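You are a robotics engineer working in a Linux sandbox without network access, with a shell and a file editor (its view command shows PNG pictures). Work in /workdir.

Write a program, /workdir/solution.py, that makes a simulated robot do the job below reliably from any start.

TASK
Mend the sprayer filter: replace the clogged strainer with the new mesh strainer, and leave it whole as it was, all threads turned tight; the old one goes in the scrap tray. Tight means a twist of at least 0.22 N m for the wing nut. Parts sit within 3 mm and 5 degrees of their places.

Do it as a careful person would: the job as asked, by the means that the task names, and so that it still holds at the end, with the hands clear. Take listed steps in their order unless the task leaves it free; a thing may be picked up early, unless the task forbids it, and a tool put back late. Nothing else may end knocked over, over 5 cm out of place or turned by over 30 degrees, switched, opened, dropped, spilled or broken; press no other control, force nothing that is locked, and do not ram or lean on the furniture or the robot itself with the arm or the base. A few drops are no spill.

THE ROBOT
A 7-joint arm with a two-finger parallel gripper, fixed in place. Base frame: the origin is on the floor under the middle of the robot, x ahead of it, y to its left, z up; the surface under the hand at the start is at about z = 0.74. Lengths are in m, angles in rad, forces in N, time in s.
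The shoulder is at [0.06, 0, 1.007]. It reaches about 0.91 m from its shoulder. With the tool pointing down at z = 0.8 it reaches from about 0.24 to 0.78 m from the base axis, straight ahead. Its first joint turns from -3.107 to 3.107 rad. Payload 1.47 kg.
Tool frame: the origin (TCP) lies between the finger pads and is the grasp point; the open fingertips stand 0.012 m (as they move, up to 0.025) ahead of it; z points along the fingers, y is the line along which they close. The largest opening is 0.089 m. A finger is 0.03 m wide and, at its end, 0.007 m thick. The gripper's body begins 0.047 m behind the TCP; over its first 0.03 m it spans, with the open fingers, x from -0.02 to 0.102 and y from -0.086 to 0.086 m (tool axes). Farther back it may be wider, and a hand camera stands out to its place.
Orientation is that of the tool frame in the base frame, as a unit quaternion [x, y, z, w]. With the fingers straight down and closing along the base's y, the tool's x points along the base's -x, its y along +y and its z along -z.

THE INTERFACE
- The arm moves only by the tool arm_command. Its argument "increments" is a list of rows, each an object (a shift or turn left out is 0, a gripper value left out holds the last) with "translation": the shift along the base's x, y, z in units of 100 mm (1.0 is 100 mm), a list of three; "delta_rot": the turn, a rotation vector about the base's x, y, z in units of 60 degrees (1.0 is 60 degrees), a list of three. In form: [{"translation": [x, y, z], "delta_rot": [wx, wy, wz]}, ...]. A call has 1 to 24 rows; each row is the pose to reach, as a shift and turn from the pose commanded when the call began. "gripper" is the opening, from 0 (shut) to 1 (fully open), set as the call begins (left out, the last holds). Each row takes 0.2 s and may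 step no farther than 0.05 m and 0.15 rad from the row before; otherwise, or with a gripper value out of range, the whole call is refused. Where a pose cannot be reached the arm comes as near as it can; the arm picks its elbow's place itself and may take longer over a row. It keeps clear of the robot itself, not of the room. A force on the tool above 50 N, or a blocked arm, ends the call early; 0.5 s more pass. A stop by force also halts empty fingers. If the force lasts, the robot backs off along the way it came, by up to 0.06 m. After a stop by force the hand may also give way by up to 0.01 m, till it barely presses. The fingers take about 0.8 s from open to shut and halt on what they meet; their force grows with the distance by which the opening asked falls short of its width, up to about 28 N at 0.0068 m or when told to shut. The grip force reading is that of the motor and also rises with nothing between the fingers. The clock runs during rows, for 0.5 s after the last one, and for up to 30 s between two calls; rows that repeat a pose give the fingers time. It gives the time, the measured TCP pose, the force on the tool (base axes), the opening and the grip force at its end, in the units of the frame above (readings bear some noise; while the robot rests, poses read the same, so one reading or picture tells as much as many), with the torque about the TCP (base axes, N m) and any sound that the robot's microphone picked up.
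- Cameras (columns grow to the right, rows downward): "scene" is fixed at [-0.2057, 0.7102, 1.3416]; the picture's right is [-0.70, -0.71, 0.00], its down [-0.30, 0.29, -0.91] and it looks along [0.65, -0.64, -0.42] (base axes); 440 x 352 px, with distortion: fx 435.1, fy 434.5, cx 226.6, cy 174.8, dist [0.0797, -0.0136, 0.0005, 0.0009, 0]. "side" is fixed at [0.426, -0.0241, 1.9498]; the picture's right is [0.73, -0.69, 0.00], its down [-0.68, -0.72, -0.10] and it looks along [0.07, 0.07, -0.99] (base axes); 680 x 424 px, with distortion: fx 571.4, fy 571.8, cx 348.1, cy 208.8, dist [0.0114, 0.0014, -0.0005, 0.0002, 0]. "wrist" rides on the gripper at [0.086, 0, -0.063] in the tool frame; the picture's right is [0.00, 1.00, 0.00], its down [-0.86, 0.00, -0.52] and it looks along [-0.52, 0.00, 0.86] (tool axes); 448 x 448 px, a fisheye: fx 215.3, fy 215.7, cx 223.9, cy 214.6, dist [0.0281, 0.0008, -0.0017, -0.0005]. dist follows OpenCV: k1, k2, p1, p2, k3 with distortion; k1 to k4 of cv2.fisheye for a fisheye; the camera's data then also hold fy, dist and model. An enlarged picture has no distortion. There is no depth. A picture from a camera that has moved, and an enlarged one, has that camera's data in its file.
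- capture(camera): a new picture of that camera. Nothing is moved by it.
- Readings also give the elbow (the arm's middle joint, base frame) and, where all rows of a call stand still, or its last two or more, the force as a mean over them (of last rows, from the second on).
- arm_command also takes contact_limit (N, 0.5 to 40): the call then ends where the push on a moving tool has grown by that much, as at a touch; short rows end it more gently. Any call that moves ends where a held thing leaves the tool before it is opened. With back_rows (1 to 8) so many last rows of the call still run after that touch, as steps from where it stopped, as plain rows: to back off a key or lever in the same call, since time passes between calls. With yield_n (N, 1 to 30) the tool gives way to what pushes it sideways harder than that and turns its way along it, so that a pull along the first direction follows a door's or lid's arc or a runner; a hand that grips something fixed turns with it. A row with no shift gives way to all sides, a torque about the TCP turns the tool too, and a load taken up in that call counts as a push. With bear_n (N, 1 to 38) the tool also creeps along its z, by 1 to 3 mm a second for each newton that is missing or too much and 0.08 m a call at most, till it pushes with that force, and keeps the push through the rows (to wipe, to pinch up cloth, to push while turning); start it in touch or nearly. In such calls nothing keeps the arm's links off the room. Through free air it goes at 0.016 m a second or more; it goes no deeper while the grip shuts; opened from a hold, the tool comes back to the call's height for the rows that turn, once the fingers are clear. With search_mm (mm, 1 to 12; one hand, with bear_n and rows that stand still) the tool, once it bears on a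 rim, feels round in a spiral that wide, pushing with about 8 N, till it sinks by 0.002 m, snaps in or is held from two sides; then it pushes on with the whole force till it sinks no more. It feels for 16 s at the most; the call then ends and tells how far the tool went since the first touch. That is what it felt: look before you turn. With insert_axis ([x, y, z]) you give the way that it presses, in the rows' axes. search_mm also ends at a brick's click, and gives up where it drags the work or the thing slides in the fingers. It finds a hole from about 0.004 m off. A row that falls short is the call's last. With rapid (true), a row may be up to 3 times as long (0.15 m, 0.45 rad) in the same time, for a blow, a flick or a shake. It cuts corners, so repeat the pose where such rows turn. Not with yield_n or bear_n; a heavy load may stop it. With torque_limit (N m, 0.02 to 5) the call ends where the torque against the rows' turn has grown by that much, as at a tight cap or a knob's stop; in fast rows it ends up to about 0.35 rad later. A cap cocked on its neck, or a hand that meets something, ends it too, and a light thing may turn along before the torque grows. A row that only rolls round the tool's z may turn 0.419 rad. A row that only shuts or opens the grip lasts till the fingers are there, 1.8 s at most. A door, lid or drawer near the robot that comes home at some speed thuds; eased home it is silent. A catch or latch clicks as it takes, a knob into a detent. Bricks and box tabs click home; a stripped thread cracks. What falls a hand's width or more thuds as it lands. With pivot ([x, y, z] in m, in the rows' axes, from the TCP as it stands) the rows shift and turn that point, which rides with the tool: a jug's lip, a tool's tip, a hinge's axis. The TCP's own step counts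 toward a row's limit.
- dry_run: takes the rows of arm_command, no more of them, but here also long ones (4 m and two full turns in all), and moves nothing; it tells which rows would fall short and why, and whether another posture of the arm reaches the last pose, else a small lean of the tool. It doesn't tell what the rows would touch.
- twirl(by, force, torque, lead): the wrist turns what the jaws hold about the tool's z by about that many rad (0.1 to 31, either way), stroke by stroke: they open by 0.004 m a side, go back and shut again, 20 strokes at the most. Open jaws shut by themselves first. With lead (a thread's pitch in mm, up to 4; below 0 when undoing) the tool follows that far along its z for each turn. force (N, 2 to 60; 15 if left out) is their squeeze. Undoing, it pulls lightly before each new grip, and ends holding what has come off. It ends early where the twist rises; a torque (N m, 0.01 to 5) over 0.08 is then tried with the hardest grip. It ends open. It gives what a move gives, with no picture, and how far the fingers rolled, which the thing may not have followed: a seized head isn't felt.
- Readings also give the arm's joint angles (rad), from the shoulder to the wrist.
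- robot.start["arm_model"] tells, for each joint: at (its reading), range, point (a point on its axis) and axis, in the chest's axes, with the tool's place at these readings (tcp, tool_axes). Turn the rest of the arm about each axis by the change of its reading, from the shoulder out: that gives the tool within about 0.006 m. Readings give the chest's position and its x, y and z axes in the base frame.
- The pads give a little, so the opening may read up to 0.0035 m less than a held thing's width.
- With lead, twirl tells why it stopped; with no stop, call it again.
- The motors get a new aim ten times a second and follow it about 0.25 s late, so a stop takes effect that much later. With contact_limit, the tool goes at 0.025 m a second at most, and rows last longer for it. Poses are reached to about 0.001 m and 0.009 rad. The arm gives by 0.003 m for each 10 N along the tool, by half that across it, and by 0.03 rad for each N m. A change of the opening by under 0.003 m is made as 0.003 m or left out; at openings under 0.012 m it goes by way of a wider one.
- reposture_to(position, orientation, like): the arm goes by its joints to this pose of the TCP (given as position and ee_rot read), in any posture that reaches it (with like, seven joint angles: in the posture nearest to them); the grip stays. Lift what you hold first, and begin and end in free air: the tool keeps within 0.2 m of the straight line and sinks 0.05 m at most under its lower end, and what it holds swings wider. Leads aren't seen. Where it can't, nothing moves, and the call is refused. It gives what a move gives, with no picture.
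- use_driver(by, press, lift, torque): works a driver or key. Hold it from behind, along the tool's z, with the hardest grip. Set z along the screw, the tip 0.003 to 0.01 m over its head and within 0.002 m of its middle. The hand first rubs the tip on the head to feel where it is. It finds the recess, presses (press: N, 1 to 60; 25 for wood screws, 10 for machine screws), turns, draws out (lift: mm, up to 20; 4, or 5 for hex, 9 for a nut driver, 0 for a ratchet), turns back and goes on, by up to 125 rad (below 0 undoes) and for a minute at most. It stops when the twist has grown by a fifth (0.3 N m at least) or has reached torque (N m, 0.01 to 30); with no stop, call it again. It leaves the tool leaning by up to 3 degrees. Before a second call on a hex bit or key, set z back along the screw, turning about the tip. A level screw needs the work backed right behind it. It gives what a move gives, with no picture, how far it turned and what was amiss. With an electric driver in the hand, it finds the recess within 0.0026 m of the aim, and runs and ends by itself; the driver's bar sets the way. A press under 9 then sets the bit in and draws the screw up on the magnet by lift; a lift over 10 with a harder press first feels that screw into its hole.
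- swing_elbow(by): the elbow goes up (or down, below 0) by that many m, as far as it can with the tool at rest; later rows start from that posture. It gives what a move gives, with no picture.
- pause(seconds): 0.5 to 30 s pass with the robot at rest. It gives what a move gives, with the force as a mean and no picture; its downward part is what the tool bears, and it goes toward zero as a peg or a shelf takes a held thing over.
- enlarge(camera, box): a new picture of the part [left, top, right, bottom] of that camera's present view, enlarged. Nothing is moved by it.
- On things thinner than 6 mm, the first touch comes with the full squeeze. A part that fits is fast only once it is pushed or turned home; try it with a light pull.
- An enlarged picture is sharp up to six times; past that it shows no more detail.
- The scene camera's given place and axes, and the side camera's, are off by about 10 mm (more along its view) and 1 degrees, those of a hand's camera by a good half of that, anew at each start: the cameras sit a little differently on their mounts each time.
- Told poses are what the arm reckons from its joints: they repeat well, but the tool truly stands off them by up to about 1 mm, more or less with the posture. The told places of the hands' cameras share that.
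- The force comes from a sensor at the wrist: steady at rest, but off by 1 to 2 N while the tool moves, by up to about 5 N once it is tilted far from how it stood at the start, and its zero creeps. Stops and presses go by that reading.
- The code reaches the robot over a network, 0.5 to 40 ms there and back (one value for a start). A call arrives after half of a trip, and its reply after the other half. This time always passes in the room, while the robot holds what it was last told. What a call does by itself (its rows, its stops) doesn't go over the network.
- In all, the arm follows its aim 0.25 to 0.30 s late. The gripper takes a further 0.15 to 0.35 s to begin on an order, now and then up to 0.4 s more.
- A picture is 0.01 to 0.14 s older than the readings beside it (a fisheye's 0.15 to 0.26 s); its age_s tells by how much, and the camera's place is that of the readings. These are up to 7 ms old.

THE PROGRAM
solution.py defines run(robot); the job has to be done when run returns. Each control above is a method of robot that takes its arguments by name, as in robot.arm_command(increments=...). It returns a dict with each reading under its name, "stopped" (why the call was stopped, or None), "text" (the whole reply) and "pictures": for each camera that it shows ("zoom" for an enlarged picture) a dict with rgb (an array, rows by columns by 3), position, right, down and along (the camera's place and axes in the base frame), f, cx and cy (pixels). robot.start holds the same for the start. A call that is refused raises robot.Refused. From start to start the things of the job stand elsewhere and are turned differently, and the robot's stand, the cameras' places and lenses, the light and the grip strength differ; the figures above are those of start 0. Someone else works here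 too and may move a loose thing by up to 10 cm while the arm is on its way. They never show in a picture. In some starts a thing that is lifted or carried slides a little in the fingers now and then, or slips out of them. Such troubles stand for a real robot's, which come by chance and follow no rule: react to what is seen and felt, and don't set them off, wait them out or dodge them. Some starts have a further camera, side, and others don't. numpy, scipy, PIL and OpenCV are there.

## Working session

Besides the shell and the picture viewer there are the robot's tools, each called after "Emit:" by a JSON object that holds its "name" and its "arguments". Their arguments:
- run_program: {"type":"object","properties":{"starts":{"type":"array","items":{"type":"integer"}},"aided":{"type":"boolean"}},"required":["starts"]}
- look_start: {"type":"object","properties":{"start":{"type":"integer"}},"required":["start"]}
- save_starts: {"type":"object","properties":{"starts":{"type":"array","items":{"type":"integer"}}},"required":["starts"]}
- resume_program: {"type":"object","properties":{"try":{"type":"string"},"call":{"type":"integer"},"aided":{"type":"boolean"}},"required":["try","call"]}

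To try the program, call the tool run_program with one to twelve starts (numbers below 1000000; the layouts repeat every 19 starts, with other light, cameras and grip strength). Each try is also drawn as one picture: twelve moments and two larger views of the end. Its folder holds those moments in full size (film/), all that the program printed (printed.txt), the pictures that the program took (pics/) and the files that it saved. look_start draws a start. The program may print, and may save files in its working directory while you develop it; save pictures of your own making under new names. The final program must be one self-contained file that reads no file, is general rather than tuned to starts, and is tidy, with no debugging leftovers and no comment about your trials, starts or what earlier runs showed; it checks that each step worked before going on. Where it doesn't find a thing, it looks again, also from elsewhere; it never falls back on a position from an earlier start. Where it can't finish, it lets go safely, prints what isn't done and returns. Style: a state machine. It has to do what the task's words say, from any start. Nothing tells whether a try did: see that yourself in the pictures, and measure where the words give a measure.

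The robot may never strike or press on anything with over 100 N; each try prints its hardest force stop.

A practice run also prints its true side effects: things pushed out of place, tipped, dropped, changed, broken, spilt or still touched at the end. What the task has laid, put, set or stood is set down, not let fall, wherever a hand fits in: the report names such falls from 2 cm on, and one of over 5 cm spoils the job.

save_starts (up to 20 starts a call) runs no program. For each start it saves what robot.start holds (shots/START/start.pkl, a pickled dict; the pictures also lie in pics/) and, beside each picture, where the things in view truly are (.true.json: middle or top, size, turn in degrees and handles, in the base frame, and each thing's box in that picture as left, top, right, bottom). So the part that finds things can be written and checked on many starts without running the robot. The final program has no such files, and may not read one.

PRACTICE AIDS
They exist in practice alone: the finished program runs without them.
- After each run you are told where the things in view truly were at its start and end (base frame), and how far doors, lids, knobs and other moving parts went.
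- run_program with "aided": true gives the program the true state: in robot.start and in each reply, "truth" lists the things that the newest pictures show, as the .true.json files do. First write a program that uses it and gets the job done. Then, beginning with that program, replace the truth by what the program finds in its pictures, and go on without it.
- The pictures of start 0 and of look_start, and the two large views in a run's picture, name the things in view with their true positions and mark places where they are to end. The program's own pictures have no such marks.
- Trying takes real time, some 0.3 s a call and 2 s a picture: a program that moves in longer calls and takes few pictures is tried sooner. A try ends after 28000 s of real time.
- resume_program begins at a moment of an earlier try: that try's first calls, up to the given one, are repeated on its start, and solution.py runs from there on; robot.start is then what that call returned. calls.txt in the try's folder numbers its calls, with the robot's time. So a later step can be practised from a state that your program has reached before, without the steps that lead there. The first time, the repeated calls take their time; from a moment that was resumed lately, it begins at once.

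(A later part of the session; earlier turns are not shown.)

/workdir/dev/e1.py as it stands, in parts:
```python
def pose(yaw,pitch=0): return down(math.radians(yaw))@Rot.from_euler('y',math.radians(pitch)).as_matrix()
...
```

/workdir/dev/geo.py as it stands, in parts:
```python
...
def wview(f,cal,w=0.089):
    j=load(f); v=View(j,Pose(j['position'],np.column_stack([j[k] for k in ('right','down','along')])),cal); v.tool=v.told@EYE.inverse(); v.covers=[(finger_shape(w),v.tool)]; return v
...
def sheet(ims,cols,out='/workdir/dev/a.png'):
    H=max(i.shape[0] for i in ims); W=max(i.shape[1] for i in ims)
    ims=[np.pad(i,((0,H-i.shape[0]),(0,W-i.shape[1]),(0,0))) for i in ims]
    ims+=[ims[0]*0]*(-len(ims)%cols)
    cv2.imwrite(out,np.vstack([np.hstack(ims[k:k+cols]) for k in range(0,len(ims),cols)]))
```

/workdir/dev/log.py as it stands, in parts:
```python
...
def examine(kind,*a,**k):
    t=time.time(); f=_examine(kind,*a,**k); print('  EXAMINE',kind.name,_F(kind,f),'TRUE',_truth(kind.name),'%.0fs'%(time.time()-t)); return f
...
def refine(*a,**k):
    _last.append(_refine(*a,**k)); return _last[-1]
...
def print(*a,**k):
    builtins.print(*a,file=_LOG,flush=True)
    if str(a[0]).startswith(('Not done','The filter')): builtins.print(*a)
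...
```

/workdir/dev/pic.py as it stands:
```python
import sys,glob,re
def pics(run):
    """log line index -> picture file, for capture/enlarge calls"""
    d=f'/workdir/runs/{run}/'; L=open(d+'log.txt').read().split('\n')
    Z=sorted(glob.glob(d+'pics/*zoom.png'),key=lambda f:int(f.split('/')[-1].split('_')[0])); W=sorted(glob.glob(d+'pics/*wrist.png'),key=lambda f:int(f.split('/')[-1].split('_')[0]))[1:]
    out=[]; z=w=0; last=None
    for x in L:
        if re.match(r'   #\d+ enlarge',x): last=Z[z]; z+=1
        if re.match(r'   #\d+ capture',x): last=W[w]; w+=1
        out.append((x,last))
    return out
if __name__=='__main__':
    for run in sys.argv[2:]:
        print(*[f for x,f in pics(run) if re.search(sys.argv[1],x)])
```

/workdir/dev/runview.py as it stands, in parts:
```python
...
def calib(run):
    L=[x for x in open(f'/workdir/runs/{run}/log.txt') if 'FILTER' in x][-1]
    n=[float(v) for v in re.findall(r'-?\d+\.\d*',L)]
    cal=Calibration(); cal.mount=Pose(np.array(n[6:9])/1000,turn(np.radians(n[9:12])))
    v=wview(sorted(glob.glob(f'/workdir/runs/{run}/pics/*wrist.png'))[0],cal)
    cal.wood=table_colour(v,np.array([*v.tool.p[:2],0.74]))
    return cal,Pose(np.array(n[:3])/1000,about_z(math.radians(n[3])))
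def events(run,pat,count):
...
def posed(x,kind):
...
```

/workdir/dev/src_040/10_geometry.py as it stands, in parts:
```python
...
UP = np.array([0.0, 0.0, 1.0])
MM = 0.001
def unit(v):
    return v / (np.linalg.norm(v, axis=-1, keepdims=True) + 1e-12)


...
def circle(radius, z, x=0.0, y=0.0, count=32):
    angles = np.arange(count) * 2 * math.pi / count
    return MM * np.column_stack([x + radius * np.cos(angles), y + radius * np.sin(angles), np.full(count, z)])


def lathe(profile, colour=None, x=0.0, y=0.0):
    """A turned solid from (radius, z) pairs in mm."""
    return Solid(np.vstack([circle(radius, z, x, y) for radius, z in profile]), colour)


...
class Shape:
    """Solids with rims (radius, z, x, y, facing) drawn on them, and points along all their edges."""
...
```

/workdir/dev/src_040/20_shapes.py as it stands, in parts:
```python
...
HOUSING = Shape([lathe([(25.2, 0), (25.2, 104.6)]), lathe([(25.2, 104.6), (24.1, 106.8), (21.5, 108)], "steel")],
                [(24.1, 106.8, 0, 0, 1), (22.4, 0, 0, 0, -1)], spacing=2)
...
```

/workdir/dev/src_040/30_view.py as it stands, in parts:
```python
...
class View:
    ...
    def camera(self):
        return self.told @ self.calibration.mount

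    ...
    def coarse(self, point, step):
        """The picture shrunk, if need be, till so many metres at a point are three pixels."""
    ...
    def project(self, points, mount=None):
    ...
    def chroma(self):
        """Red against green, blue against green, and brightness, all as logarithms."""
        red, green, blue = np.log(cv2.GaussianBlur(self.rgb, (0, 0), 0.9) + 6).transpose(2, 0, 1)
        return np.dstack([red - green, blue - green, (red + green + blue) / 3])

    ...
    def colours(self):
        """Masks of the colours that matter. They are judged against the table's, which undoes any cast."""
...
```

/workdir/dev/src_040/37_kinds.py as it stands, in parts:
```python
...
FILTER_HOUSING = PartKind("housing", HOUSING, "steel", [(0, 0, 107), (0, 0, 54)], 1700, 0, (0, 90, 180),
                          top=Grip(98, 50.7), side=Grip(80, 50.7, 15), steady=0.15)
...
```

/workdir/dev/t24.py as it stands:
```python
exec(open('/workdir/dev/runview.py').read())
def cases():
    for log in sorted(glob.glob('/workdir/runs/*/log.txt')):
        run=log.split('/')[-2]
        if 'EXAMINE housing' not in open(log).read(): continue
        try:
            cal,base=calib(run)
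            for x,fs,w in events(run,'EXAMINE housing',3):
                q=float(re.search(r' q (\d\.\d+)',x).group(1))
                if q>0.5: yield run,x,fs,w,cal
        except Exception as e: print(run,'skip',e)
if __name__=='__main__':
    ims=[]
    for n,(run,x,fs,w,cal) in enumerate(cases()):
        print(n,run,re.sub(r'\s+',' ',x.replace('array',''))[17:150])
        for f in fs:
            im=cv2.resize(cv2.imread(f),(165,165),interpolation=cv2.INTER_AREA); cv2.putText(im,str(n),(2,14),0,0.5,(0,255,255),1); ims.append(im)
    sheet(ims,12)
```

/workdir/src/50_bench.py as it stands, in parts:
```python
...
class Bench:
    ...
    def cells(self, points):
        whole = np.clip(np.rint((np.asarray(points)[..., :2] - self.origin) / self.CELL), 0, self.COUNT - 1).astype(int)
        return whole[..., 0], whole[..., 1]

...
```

View /workdir/dev/a.png

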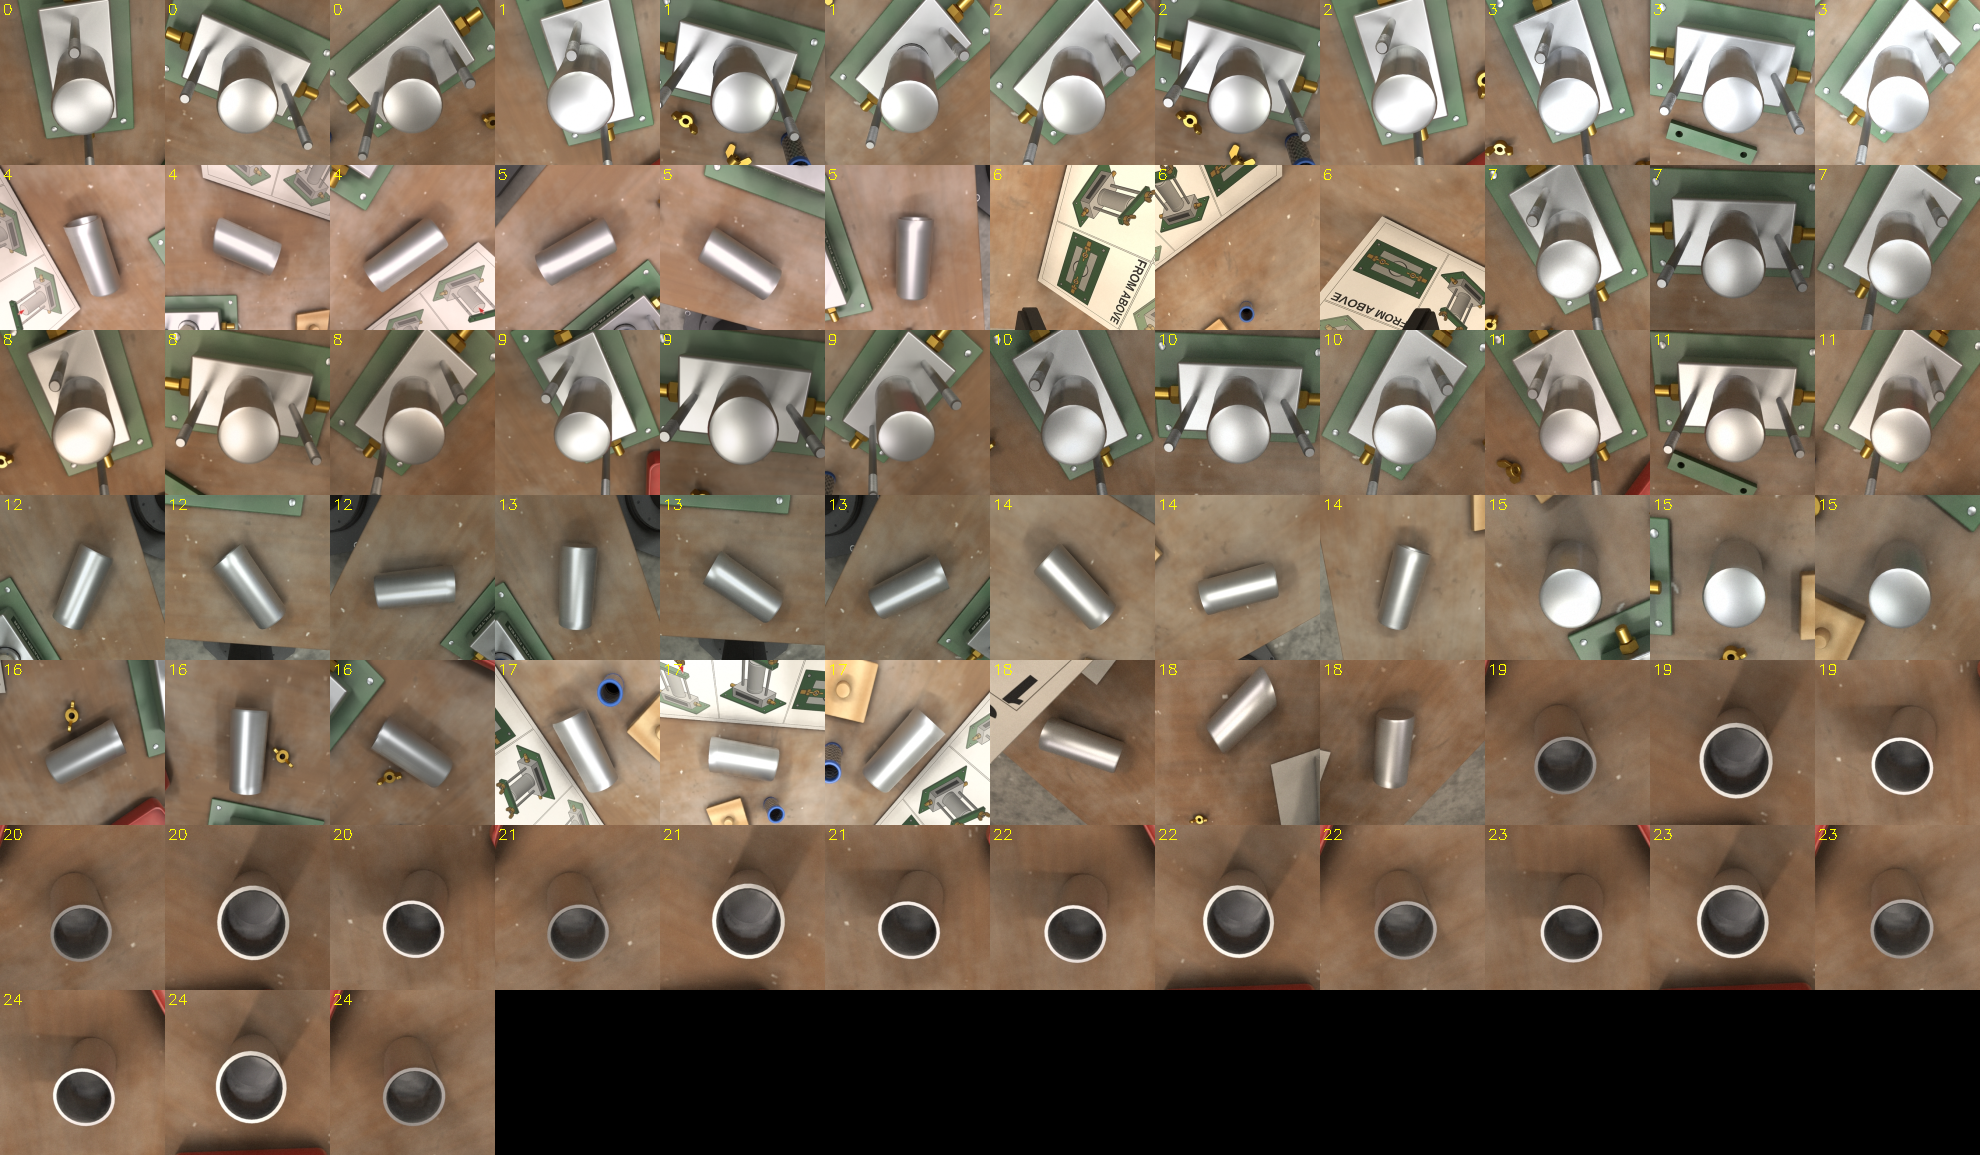

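```bash
cd /workdir; cat > dev/t25.py <<'EOF'
exec(open('/workdir/dev/t24.py').read().split("if __name__")[0])
K=FILTER_HOUSING
H2=Shape([*HOUSING.solids, lathe([(19, -0.05), (19, 0)], "black")], HOUSING.rims[:1]+HOUSING.rims[1:], spacing=2)
H3=Shape([*HOUSING.solids, lathe([(22.4, -0.05), (22.4, 0)], "black")], HOUSING.rims[:1], spacing=2)
for n,(run,x,fs,w,cal) in enumerate(cases()):
    if n in (1,2,3,7,8,9,10,6,20,21,23): continue
    views=[wview(f,cal,w) for f in fs]; pose=posed(x,K); out=''
    views=[v.coarse(pose(K.middle),K.size/45) for v in views]
    for sh in (HOUSING,H3):
        K.shape=sh
        a,b=(refine(K,p,views,4*MM,True) for p in (pose,pose@K.reversal))
        out+=' | q %.2f/%.2f sup %.2f/%.2f'%(a.quality,b.quality,a.support,b.support)
    print(n,run,'tilt %.0f'%math.degrees(pose.tilt),out)
EOF
python3 dev/t25.py
python3 - <<'EOF'
exec(open('/workdir/dev/runview.py').read())
ims=[]
for run in ['026_start101','030_start121','030_start124','040_start166','043_start16','043_start2','043_start12']:
    for x,fs,w in events(run,r'SIGHT housing loose.* t(8|9)\d\.',1):
        print(len(ims),run,x[:110]); im=cv2.resize(cv2.imread(fs[0]),(220,220),interpolation=cv2.INTER_AREA); cv2.putText(im,str(len(ims)),(2,14),0,0.5,(0,255,255),1); ims.append(im)
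sheet(ims,6)
EOF
```

```text
0 024_start11 tilt 0  | q 0.68/0.65 sup 0.68/0.65 | q 0.68/0.17 sup 0.68/0.67
4 026_start101 tilt 90  | q 0.50/0.62 sup 0.65/0.63 | q 0.44/0.53 sup 0.66/0.62
5 026_start101 tilt 90  | q 0.45/0.52 sup 0.54/0.52 | q 0.40/0.49 sup 0.55/0.50
11 028_start2 tilt 0  | q 0.60/0.59 sup 0.60/0.59 | q 0.60/0.14 sup 0.60/0.60
12 030_start121 tilt 90  | q 0.46/0.43 sup 0.46/0.43 | q 0.48/0.45 sup 0.48/0.45
13 030_start121 tilt 91  | q 0.32/0.48 sup 0.46/0.48 | q 0.49/0.49 sup 0.49/0.49
14 030_start124 tilt 90  | q 0.50/0.48 sup 0.50/0.48 | q 0.51/0.46 sup 0.51/0.46
15 035_start130 tilt 1  | q 0.49/0.24 sup 0.49/0.44 | q 0.49/0.10 sup 0.49/0.45
16 040_start166 tilt 89  | q 0.49/0.46 sup 0.49/0.46 | q 0.49/0.48 sup 0.49/0.48
17 043_start16 tilt 90  | q 0.62/0.57 sup 0.62/0.57 | q 0.61/0.58 sup 0.61/0.58
18 043_start2 tilt 88  | q 0.43/0.35 sup 0.49/0.48 | q 0.41/0.28 sup 0.49/0.48
19 043_start2 tilt 0  | q 0.45/0.28 sup 0.60/0.55 | q 0.48/0.56 sup 0.60/0.56
22 043_start2 tilt 0  | q 0.47/0.30 sup 0.58/0.54 | q 0.46/0.55 sup 0.58/0.55
24 043_start2 tilt 0  | q 0.49/0.27 sup 0.59/0.53 | q 0.50/0.53 sup 0.59/0.53
0 026_start101   SIGHT housing loose (595.3 449.0 765.2 y-154.3 t90.0) d(tool) [ 0.1  0.3 -0.1] q 0.48 0.46 
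1 026_start101   SIGHT housing loose (296.4 357.4 765.2 y-149.9 t90.0) d(tool) [ 0.2  3.9 -0.3] q 0.31 0.22 LOST
2 026_start101   SIGHT housing loose (293.4 356.6 765.2 y-149.7 t90.0) d(tool) [-0.   0.1 -0.9] q 0.40 0.17 
3 030_start121   SIGHT housing loose (409.1 62.7 765.4 y-48.7 t90.0) d(tool) [ 0.5 -0.4 -0.8] q 0.59 0.59 
4 030_start121   SIGHT housing loose (391.1 69.3 765.4 y-29.9 t90.0) d(tool) [ 0.  -0.2 -0.8] q 0.40 0.43 LOST
5 030_start121   SIGHT housing loose (390.9 68.9 765.4 y-29.6 t90.0) d(tool) [ 0.2 -0.3 -0.5] q 0.38 0.18 
6 030_start124   SIGHT housing loose (606.1 171.8 765.5 y26.7 t90.0) d(tool) [ 0.3  0.1 -0.6] q 0.43 0.49 
7 040_start166   SIGHT housing loose (614.3 120.8 765.2 y-80.7 t90.0) d(tool) [-0.6  0.3  0.4] q 0.16 0.17 
8 040_start166   SIGHT housing loose (400.7 275.5 765.2 y0.6 t90.0) d(tool) [-0.2 -1.  -0.9] q 0.40 0.43 
9 043_start16   SIGHT housing loose (579.1 446.7 764.9 y27.5 t90.0) d(tool) [ 0.4  0.3 -0.4] q 0.71 0.71 
10 043_start16   SIGHT housing loose (573.5 293.6 764.9 y0.2 t90.0) d(tool) [ 0.3 -2.5 -0.5] q 0.47 0.50 
11 043_start2   SIGHT housing loose (805.7 4.2 765.6 y-146.7 t90.0) d(tool) [-0.  -0.7 -0.8] q 0.51 0.54 
12 043_start2   SIGHT housing loose (587.5 360.3 765.6 y-149.4 t90.0) d(tool) [ 0.4 -1.   1. ] q 0.52 0.54 
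13 043_start12   SIGHT housing loose (274.9 744.6 764.8 y55.4 t90.0) d(tool) [1.8 0.1 1.2] q 0.32 0.65 
14 043_start12   SIGHT housing loose (469.3 171.7 764.7 y0.1 t90.0) d(tool) [ 0.7  3.  -0.2] q 0.47 0.33 
```

View /workdir/dev/a.png

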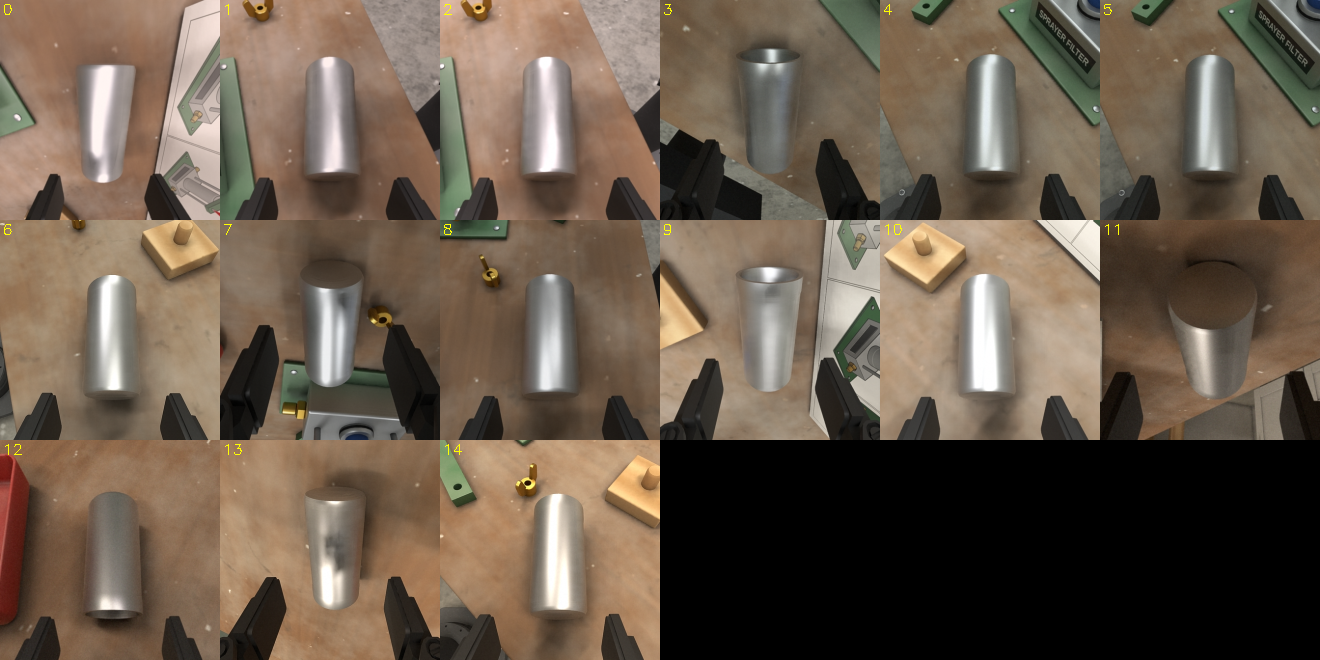

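```bash
cd /workdir; cat > dev/t26.py <<'EOF'
exec(open('/workdir/dev/t24.py').read().split("if __name__")[0])
K=FILTER_HOUSING
def light(v,pose):
    pts=np.vstack([circle(r,108,count=16) for r in (5,10,14,17,20)])
    c=v.cells(v.project(pose(pts))); l=(v.chroma[c]-v.calibration.wood)[:,2]
    return np.percentile(l,[10,50,90]), v.colours['steel'][c].mean(), v.colours['black'][c].mean()
np.set_printoptions(precision=2)
for n,(run,x,fs,w,cal) in enumerate(cases()):
    pose=posed(x,K)
    if pose.tilt<0.3 and n in (0,7,8,15,19,22): print(n,run,*['%s s%.2f b%.2f'%light(wview(f,cal,w),pose) for f in fs])
rows=[]
for run in sorted(os.path.basename(d) for d in glob.glob('/workdir/runs/0[34][089]_start*')):
    try:
        cal,base=calib(run)
        for x,fs,w in events(run,r'SIGHT housing .* t0\.',1):
            if 'LOST' in x: continue
            a,s,b=light(wview(fs[0],cal,w),posed(x,K)); rows.append([*a,s,b])
    except Exception as e: print(run,e)
rows=np.array(rows); print(len(rows)); print(np.percentile(rows,[0,2,10,50,90,100],axis=0))
EOF
python3 dev/t26.py
```

```text
0 024_start11 [0.48 0.73 0.84] s1.00 b0.00 [0.5  0.69 0.86] s1.00 b0.00 [0.15 0.4  0.71] s1.00 b0.00
7 027_start17 [0.41 0.7  0.79] s1.00 b0.00 [0.19 0.41 0.66] s1.00 b0.00 [0.2  0.5  0.73] s1.00 b0.00
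8 027_start8 [0.49 0.8  0.85] s1.00 b0.00 [0.39 0.6  0.83] s1.00 b0.00 [0.07 0.34 0.6 ] s1.00 b0.00
15 035_start130 [0.53 0.85 0.89] s1.00 b0.00 [0.55 0.7  0.88] s1.00 b0.00 [0.31 0.57 0.81] s1.00 b0.00
19 043_start2 [-0.92 -0.72 -0.3 ] s0.19 b0.93 [-1.05 -0.42 -0.13] s0.53 b0.79 [-0.9  -0.7  -0.43] s0.11 b0.96
22 043_start2 [-0.93 -0.72 -0.44] s0.14 b0.99 [-0.94 -0.33 -0.02] s0.61 b0.61 [-0.82 -0.64 -0.17] s0.28 b0.86
98
[[-0.45 -0.23 -0.1   0.9   0.  ]
 [-0.34  0.02  0.14  0.96  0.  ]
 [-0.19  0.1   0.47  1.    0.  ]
 [ 0.16  0.45  0.68  1.    0.  ]
 [ 0.35  0.63  0.82  1.    0.09]
 [ 0.51  0.76  0.88  1.    0.65]]
```

```bash
cd /workdir; cat > dev/t25.py <<'EOF'
exec(open('/workdir/dev/t24.py').read().split("if __name__")[0])
K=FILTER_HOUSING
H3=Shape([*HOUSING.solids, lathe([(22.4, -0.05), (22.4, 0)], "black")], HOUSING.rims[:1], spacing=2)
for n,(run,x,fs,w,cal) in enumerate(cases()):
    if n in (1,2,3,7,9,10,6): continue
    views=[wview(f,cal,w) for f in fs]; pose=posed(x,K); out=''
    if n>=19: pose.p[2]=0.7404
    for sh in (HOUSING,H3):
        K.shape=sh
        a=examine(K,pose,views,[])
        vs=[v.coarse(pose(K.middle),K.size/45) for v in views]
        b=refine(K,a.pose@K.reversal,vs,4*MM,True)
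        out+=' | %s q %.2f/%.2f sup %.2f/%.2f'%('same' if a.pose.R[:,2]@pose.R[:,2]>0 else 'FLIP',a.quality,b.quality,a.support,b.support)
    print(n,run,'tilt %.0f'%math.degrees(pose.tilt),out)
EOF
python3 dev/t25.py
```

```text
0 024_start11 tilt 0  | same q 0.68/0.66 sup 0.68/0.66 | same q 0.68/0.17 sup 0.68/0.67
4 026_start101 tilt 90  | FLIP q 0.63/0.61 sup 0.63/0.65 | FLIP q 0.63/0.45 sup 0.63/0.65
5 026_start101 tilt 90  | FLIP q 0.52/0.45 sup 0.52/0.54 | FLIP q 0.51/0.36 sup 0.53/0.53
8 027_start8 tilt 0  | FLIP q 0.65/0.63 sup 0.65/0.63 | same q 0.63/0.17 sup 0.63/0.66
11 028_start2 tilt 0  | same q 0.60/0.59 sup 0.60/0.59 | same q 0.60/0.14 sup 0.60/0.60
12 030_start121 tilt 90  | same q 0.46/0.43 sup 0.46/0.44 | same q 0.48/0.45 sup 0.48/0.45
13 030_start121 tilt 91  | same q 0.47/0.48 sup 0.47/0.48 | same q 0.50/0.49 sup 0.50/0.49
14 030_start124 tilt 90  | same q 0.51/0.49 sup 0.51/0.49 | same q 0.51/0.45 sup 0.51/0.45
15 035_start130 tilt 1  | same q 0.49/0.24 sup 0.49/0.44 | same q 0.49/0.10 sup 0.49/0.45
16 040_start166 tilt 89  | same q 0.49/0.47 sup 0.49/0.47 | same q 0.49/0.48 sup 0.49/0.48
17 043_start16 tilt 90  | same q 0.62/0.58 sup 0.62/0.58 | same q 0.61/0.58 sup 0.61/0.58
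18 043_start2 tilt 88  | same q 0.49/0.34 sup 0.49/0.47 | same q 0.43/0.29 sup 0.48/0.47
19 043_start2 tilt 0  | same q 0.44/0.28 sup 0.60/0.55 | FLIP q 0.56/0.45 sup 0.56/0.60
20 043_start2 tilt 0  | same q 0.43/0.27 sup 0.59/0.54 | FLIP q 0.55/0.42 sup 0.55/0.59
21 043_start2 tilt 0  | same q 0.53/0.28 sup 0.62/0.56 | FLIP q 0.57/0.48 sup 0.57/0.61
22 043_start2 tilt 0  | same q 0.46/0.30 sup 0.59/0.53 | FLIP q 0.55/0.43 sup 0.55/0.58
23 043_start2 tilt 0  | same q 0.45/0.30 sup 0.58/0.54 | FLIP q 0.55/0.45 sup 0.55/0.58
24 043_start2 tilt 0  | same q 0.50/0.30 sup 0.58/0.54 | FLIP q 0.55/0.50 sup 0.55/0.58
```

```bash
cd /workdir; cp -r src dev/src_043; cat dev/ed.py; grep -n "skin\|\.paint\|seen_from" src/*.py; cat > dev/t27.py <<'EOF'
exec(open('/workdir/dev/t24.py').read().split("if __name__")[0])
K=FILTER_HOUSING
np.set_printoptions(precision=2)
for run in ['026_start101','030_start121','030_start124','040_start166','043_start16','043_start2','043_start12']:
    cal,base=calib(run)
    for pat,cnt in ((r'SIGHT housing loose.* t(8|9)\d\.',1),(r'EXAMINE housing .* t(8|9)\d\..* q 0\.[5-9]',3)):
      for x,fs,w in events(run,pat,cnt):
        pose=posed(x,K)
        if run=='043_start2': pose=pose@K.reversal
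        for f in fs:
            v=wview(f,cal,w)
            for name,z,n in (('closed',108,1),('bore',0,-1)):
                cos=unit(v.camera.p-pose(UP*z*MM))@pose.R[:,2]*n
                if cos<0.12: continue
                pts=np.vstack([circle(r,z,count=16) for r in (5,10,14,17,19)])
                c=v.cells(v.project(pose(pts))); r,b,l=(v.chroma[c]-cal.wood).T
                print('%-13s %-6s cos %.2f'%(run,name,cos),'light',np.percentile(l,[10,50,90]),'warm',np.percentile((r-b)/2,[10,50,90]),' '.join('%s %.2f'%(k,v.colours[k][c].mean()) for k in('wood','steel','black')))
EOF
python3 dev/t27.py | sort -k2,2 -k4,4
```

```text
import re
def sub(f,a,b):
    f='/workdir/src/'+f if '/' not in f else f
    s=open(f).read(); assert a in s,(f,a); open(f,'w').write(s.replace(a,b,1))
def method(f,name,text,indent='    '):
    """replace a whole def"""
    f='/workdir/src/'+f
    s=open(f).read()
    m=re.search(r'^%sdef %s\(.*\n(?:(?:%s    .*|)\n)*?(?=\n*(?:%s\S|\S|\Z))'%(indent,name,indent,indent),s,re.M); assert m,(f,name)
    open(f,'w').write(s[:m.start()]+(text.strip('\n')+'\n' if text.strip() else '')+s[m.end():])
src/10_geometry.py:205:    def skin(self, pose, eye, covers=()):
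src/10_geometry.py:207:        points, normals, colours = self.paint
src/30_view.py:29:    def seen_from(self, frame):
src/35_search.py:18:    points, colours = shape.skin(pose, view.camera.p, covers)
src/60_job.py:233:        fit = in_hand(kind, self.hold, view.seen_from(arm.pose))
043_start2    bore   cos 0.17 light [-0.43 -0.39 -0.32] warm [0.04 0.07 0.09] wood 0.00 steel 0.00 black 0.00
043_start2    closed cos 0.32 light [-0.52 -0.46 -0.41] warm [-0.    0.01  0.03] wood 1.00 steel 0.00 black 0.00
043_start2    closed cos 0.60 light [-0.16 -0.11 -0.03] warm [-0.17 -0.16 -0.11] wood 0.06 steel 0.94 black 0.00
043_start16   bore   cos 0.25 light [-0.39 -0.04  0.49] warm [-0.21 -0.2  -0.16] wood 0.00 steel 0.97 black 0.34
043_start16   closed cos 0.13 light [-0.63 -0.49 -0.32] warm [-0.09 -0.08 -0.08] wood 0.94 steel 0.00 black 0.11
043_start12   closed cos 0.16 light [-0.75 -0.62 -0.49] warm [-0.06 -0.03 -0.  ] wood 1.00 steel 0.00 black 0.00
043_start12   closed cos 0.23 light [-0.56 -0.46 -0.37] warm [-0.04 -0.04 -0.01] wood 0.94 steel 0.06 black 0.01
026_start101  bore   cos 0.19 light [-0.31  0.11  0.66] warm [-0.21 -0.17 -0.06] wood 0.15 steel 0.85 black 0.05
030_start121  bore   cos 0.23 light [-0.58 -0.2   0.58] warm [-0.2  -0.18 -0.12] wood 0.03 steel 0.68 black 0.49
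040_start166  bore   cos 0.63 light [-0.22  0.15  0.29] warm [-0.17 -0.17 -0.15] wood 0.00 steel 1.00 black 0.11
040_start166  bore   cos 0.80 light [-0.02  0.44  0.66] warm [-0.18 -0.18 -0.17] wood 0.00 steel 1.00 black 0.03
026_start101  closed cos 0.15 light [-0.83 -0.7  -0.46] warm [-0.04  0.    0.04] wood 1.00 steel 0.00 black 0.00
026_start101  closed cos 0.15 light [-0.91 -0.76 -0.53] warm [-0.05  0.    0.04] wood 1.00 steel 0.01 black 0.01
030_start121  closed cos 0.15 light [-1.07 -0.89 -0.72] warm [-0.01  0.02  0.04] wood 0.90 steel 0.00 black 0.01
030_start124  closed cos 0.15 light [-0.71 -0.49 -0.33] warm [-0.11 -0.1  -0.08] wood 0.38 steel 0.20 black 0.69
030_start121  closed cos 0.16 light [-1.17 -0.96 -0.79] warm [-0.01  0.02  0.04] wood 0.84 steel 0.00 black 0.05
```

```bash
cd /workdir; sed -n 70,95p src/10_geometry.py; cat dev/t16.py | head -40; cat dev/smoke.py
```

```text
def angle_between(one, other):
    return math.acos(np.clip(unit(one) @ unit(other), -1, 1))


def righting(axis, tilt):
    """The least turn that brings an axis to a tilt from the vertical."""
    return turn(unit(np.cross(axis, UP)) * (angle_between(axis, UP) - tilt))


class Solid:
    """A convex solid: its corners, face planes and edges with the normals on their two sides."""

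    def __init__(self, corners, colour=None):
        self.corners = np.array(corners, float)
        self.colour = colour
        hull = ConvexHull(self.corners)
        self.planes = np.unique(hull.equations.round(7), axis=0)
        self.triangles, self.normals = self.corners[hull.simplices], hull.equations[:, :3]
        self.edges = []
        for face, (simplex, neighbours) in enumerate(zip(hull.simplices, hull.neighbors)):
            for k, other in enumerate(neighbours):
                one, two = hull.equations[face, :3], hull.equations[other, :3]
                if other > face and one @ two < 0.99999:
                    ends = self.corners[np.delete(simplex, k)]
exec(open('/workdir/dev/runview.py').read())
def scene_of(run):
    cal,base=calib(run)
    sc=Scene(); sc.place_filter(base)
    fs=sorted(glob.glob(f'/workdir/runs/{run}/pics/*wrist.png'))[1:7]
    sc.survey=[wview(f,cal) for f in fs]
    for th in (sc.new,sc.tray):
        th.pose=search(th.kind,sc.survey,sc.level,around(base.p,1.0)).pose
    for th in sc.loose: th.home=th.middle
    sc.bench=Bench(base.p); sc.bench.carve(sc.survey,sc.shapes(tray=TRAY))
    return sc,cal
def mapim(sc):
    H=sc.bench.relief(sc.shapes())[0]
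    im=cv2.applyColorMap(np.clip((H-0.74)/0.3*255,0,255).astype(np.uint8),cv2.COLORMAP_JET); im[H==0]=130
    return im[::-1,::-1]
if __name__=='__main__':
    ims=[]
    for run in sys.argv[1:]:
        sc,cal=scene_of(run); g=sc.grasp(sc.new,True)
        rel=sc.bench.relief(sc.shapes(without=sc.new))
        print(run,g.grip is None,'%.0f'%(1000*sc.room(rel,g)),flush=True); ims.append(np.ascontiguousarray(mapim(sc)))
    sheet(ims,6)
import pickle,glob,runpy,os,tempfile
s=pickle.load(open(sorted(glob.glob('/workdir/shots/*/start.pkl'))[0],'rb'))
class End(Exception): pass
class R:
    start=s
    class Refused(Exception): pass
    def __getattr__(self,n):
        def f(**k): raise End(n)
        return f
os.chdir(tempfile.mkdtemp())
try: runpy.run_path('/workdir/solution.py')['run'](R())
except End as e: print('smoke ok, first call',e)
```

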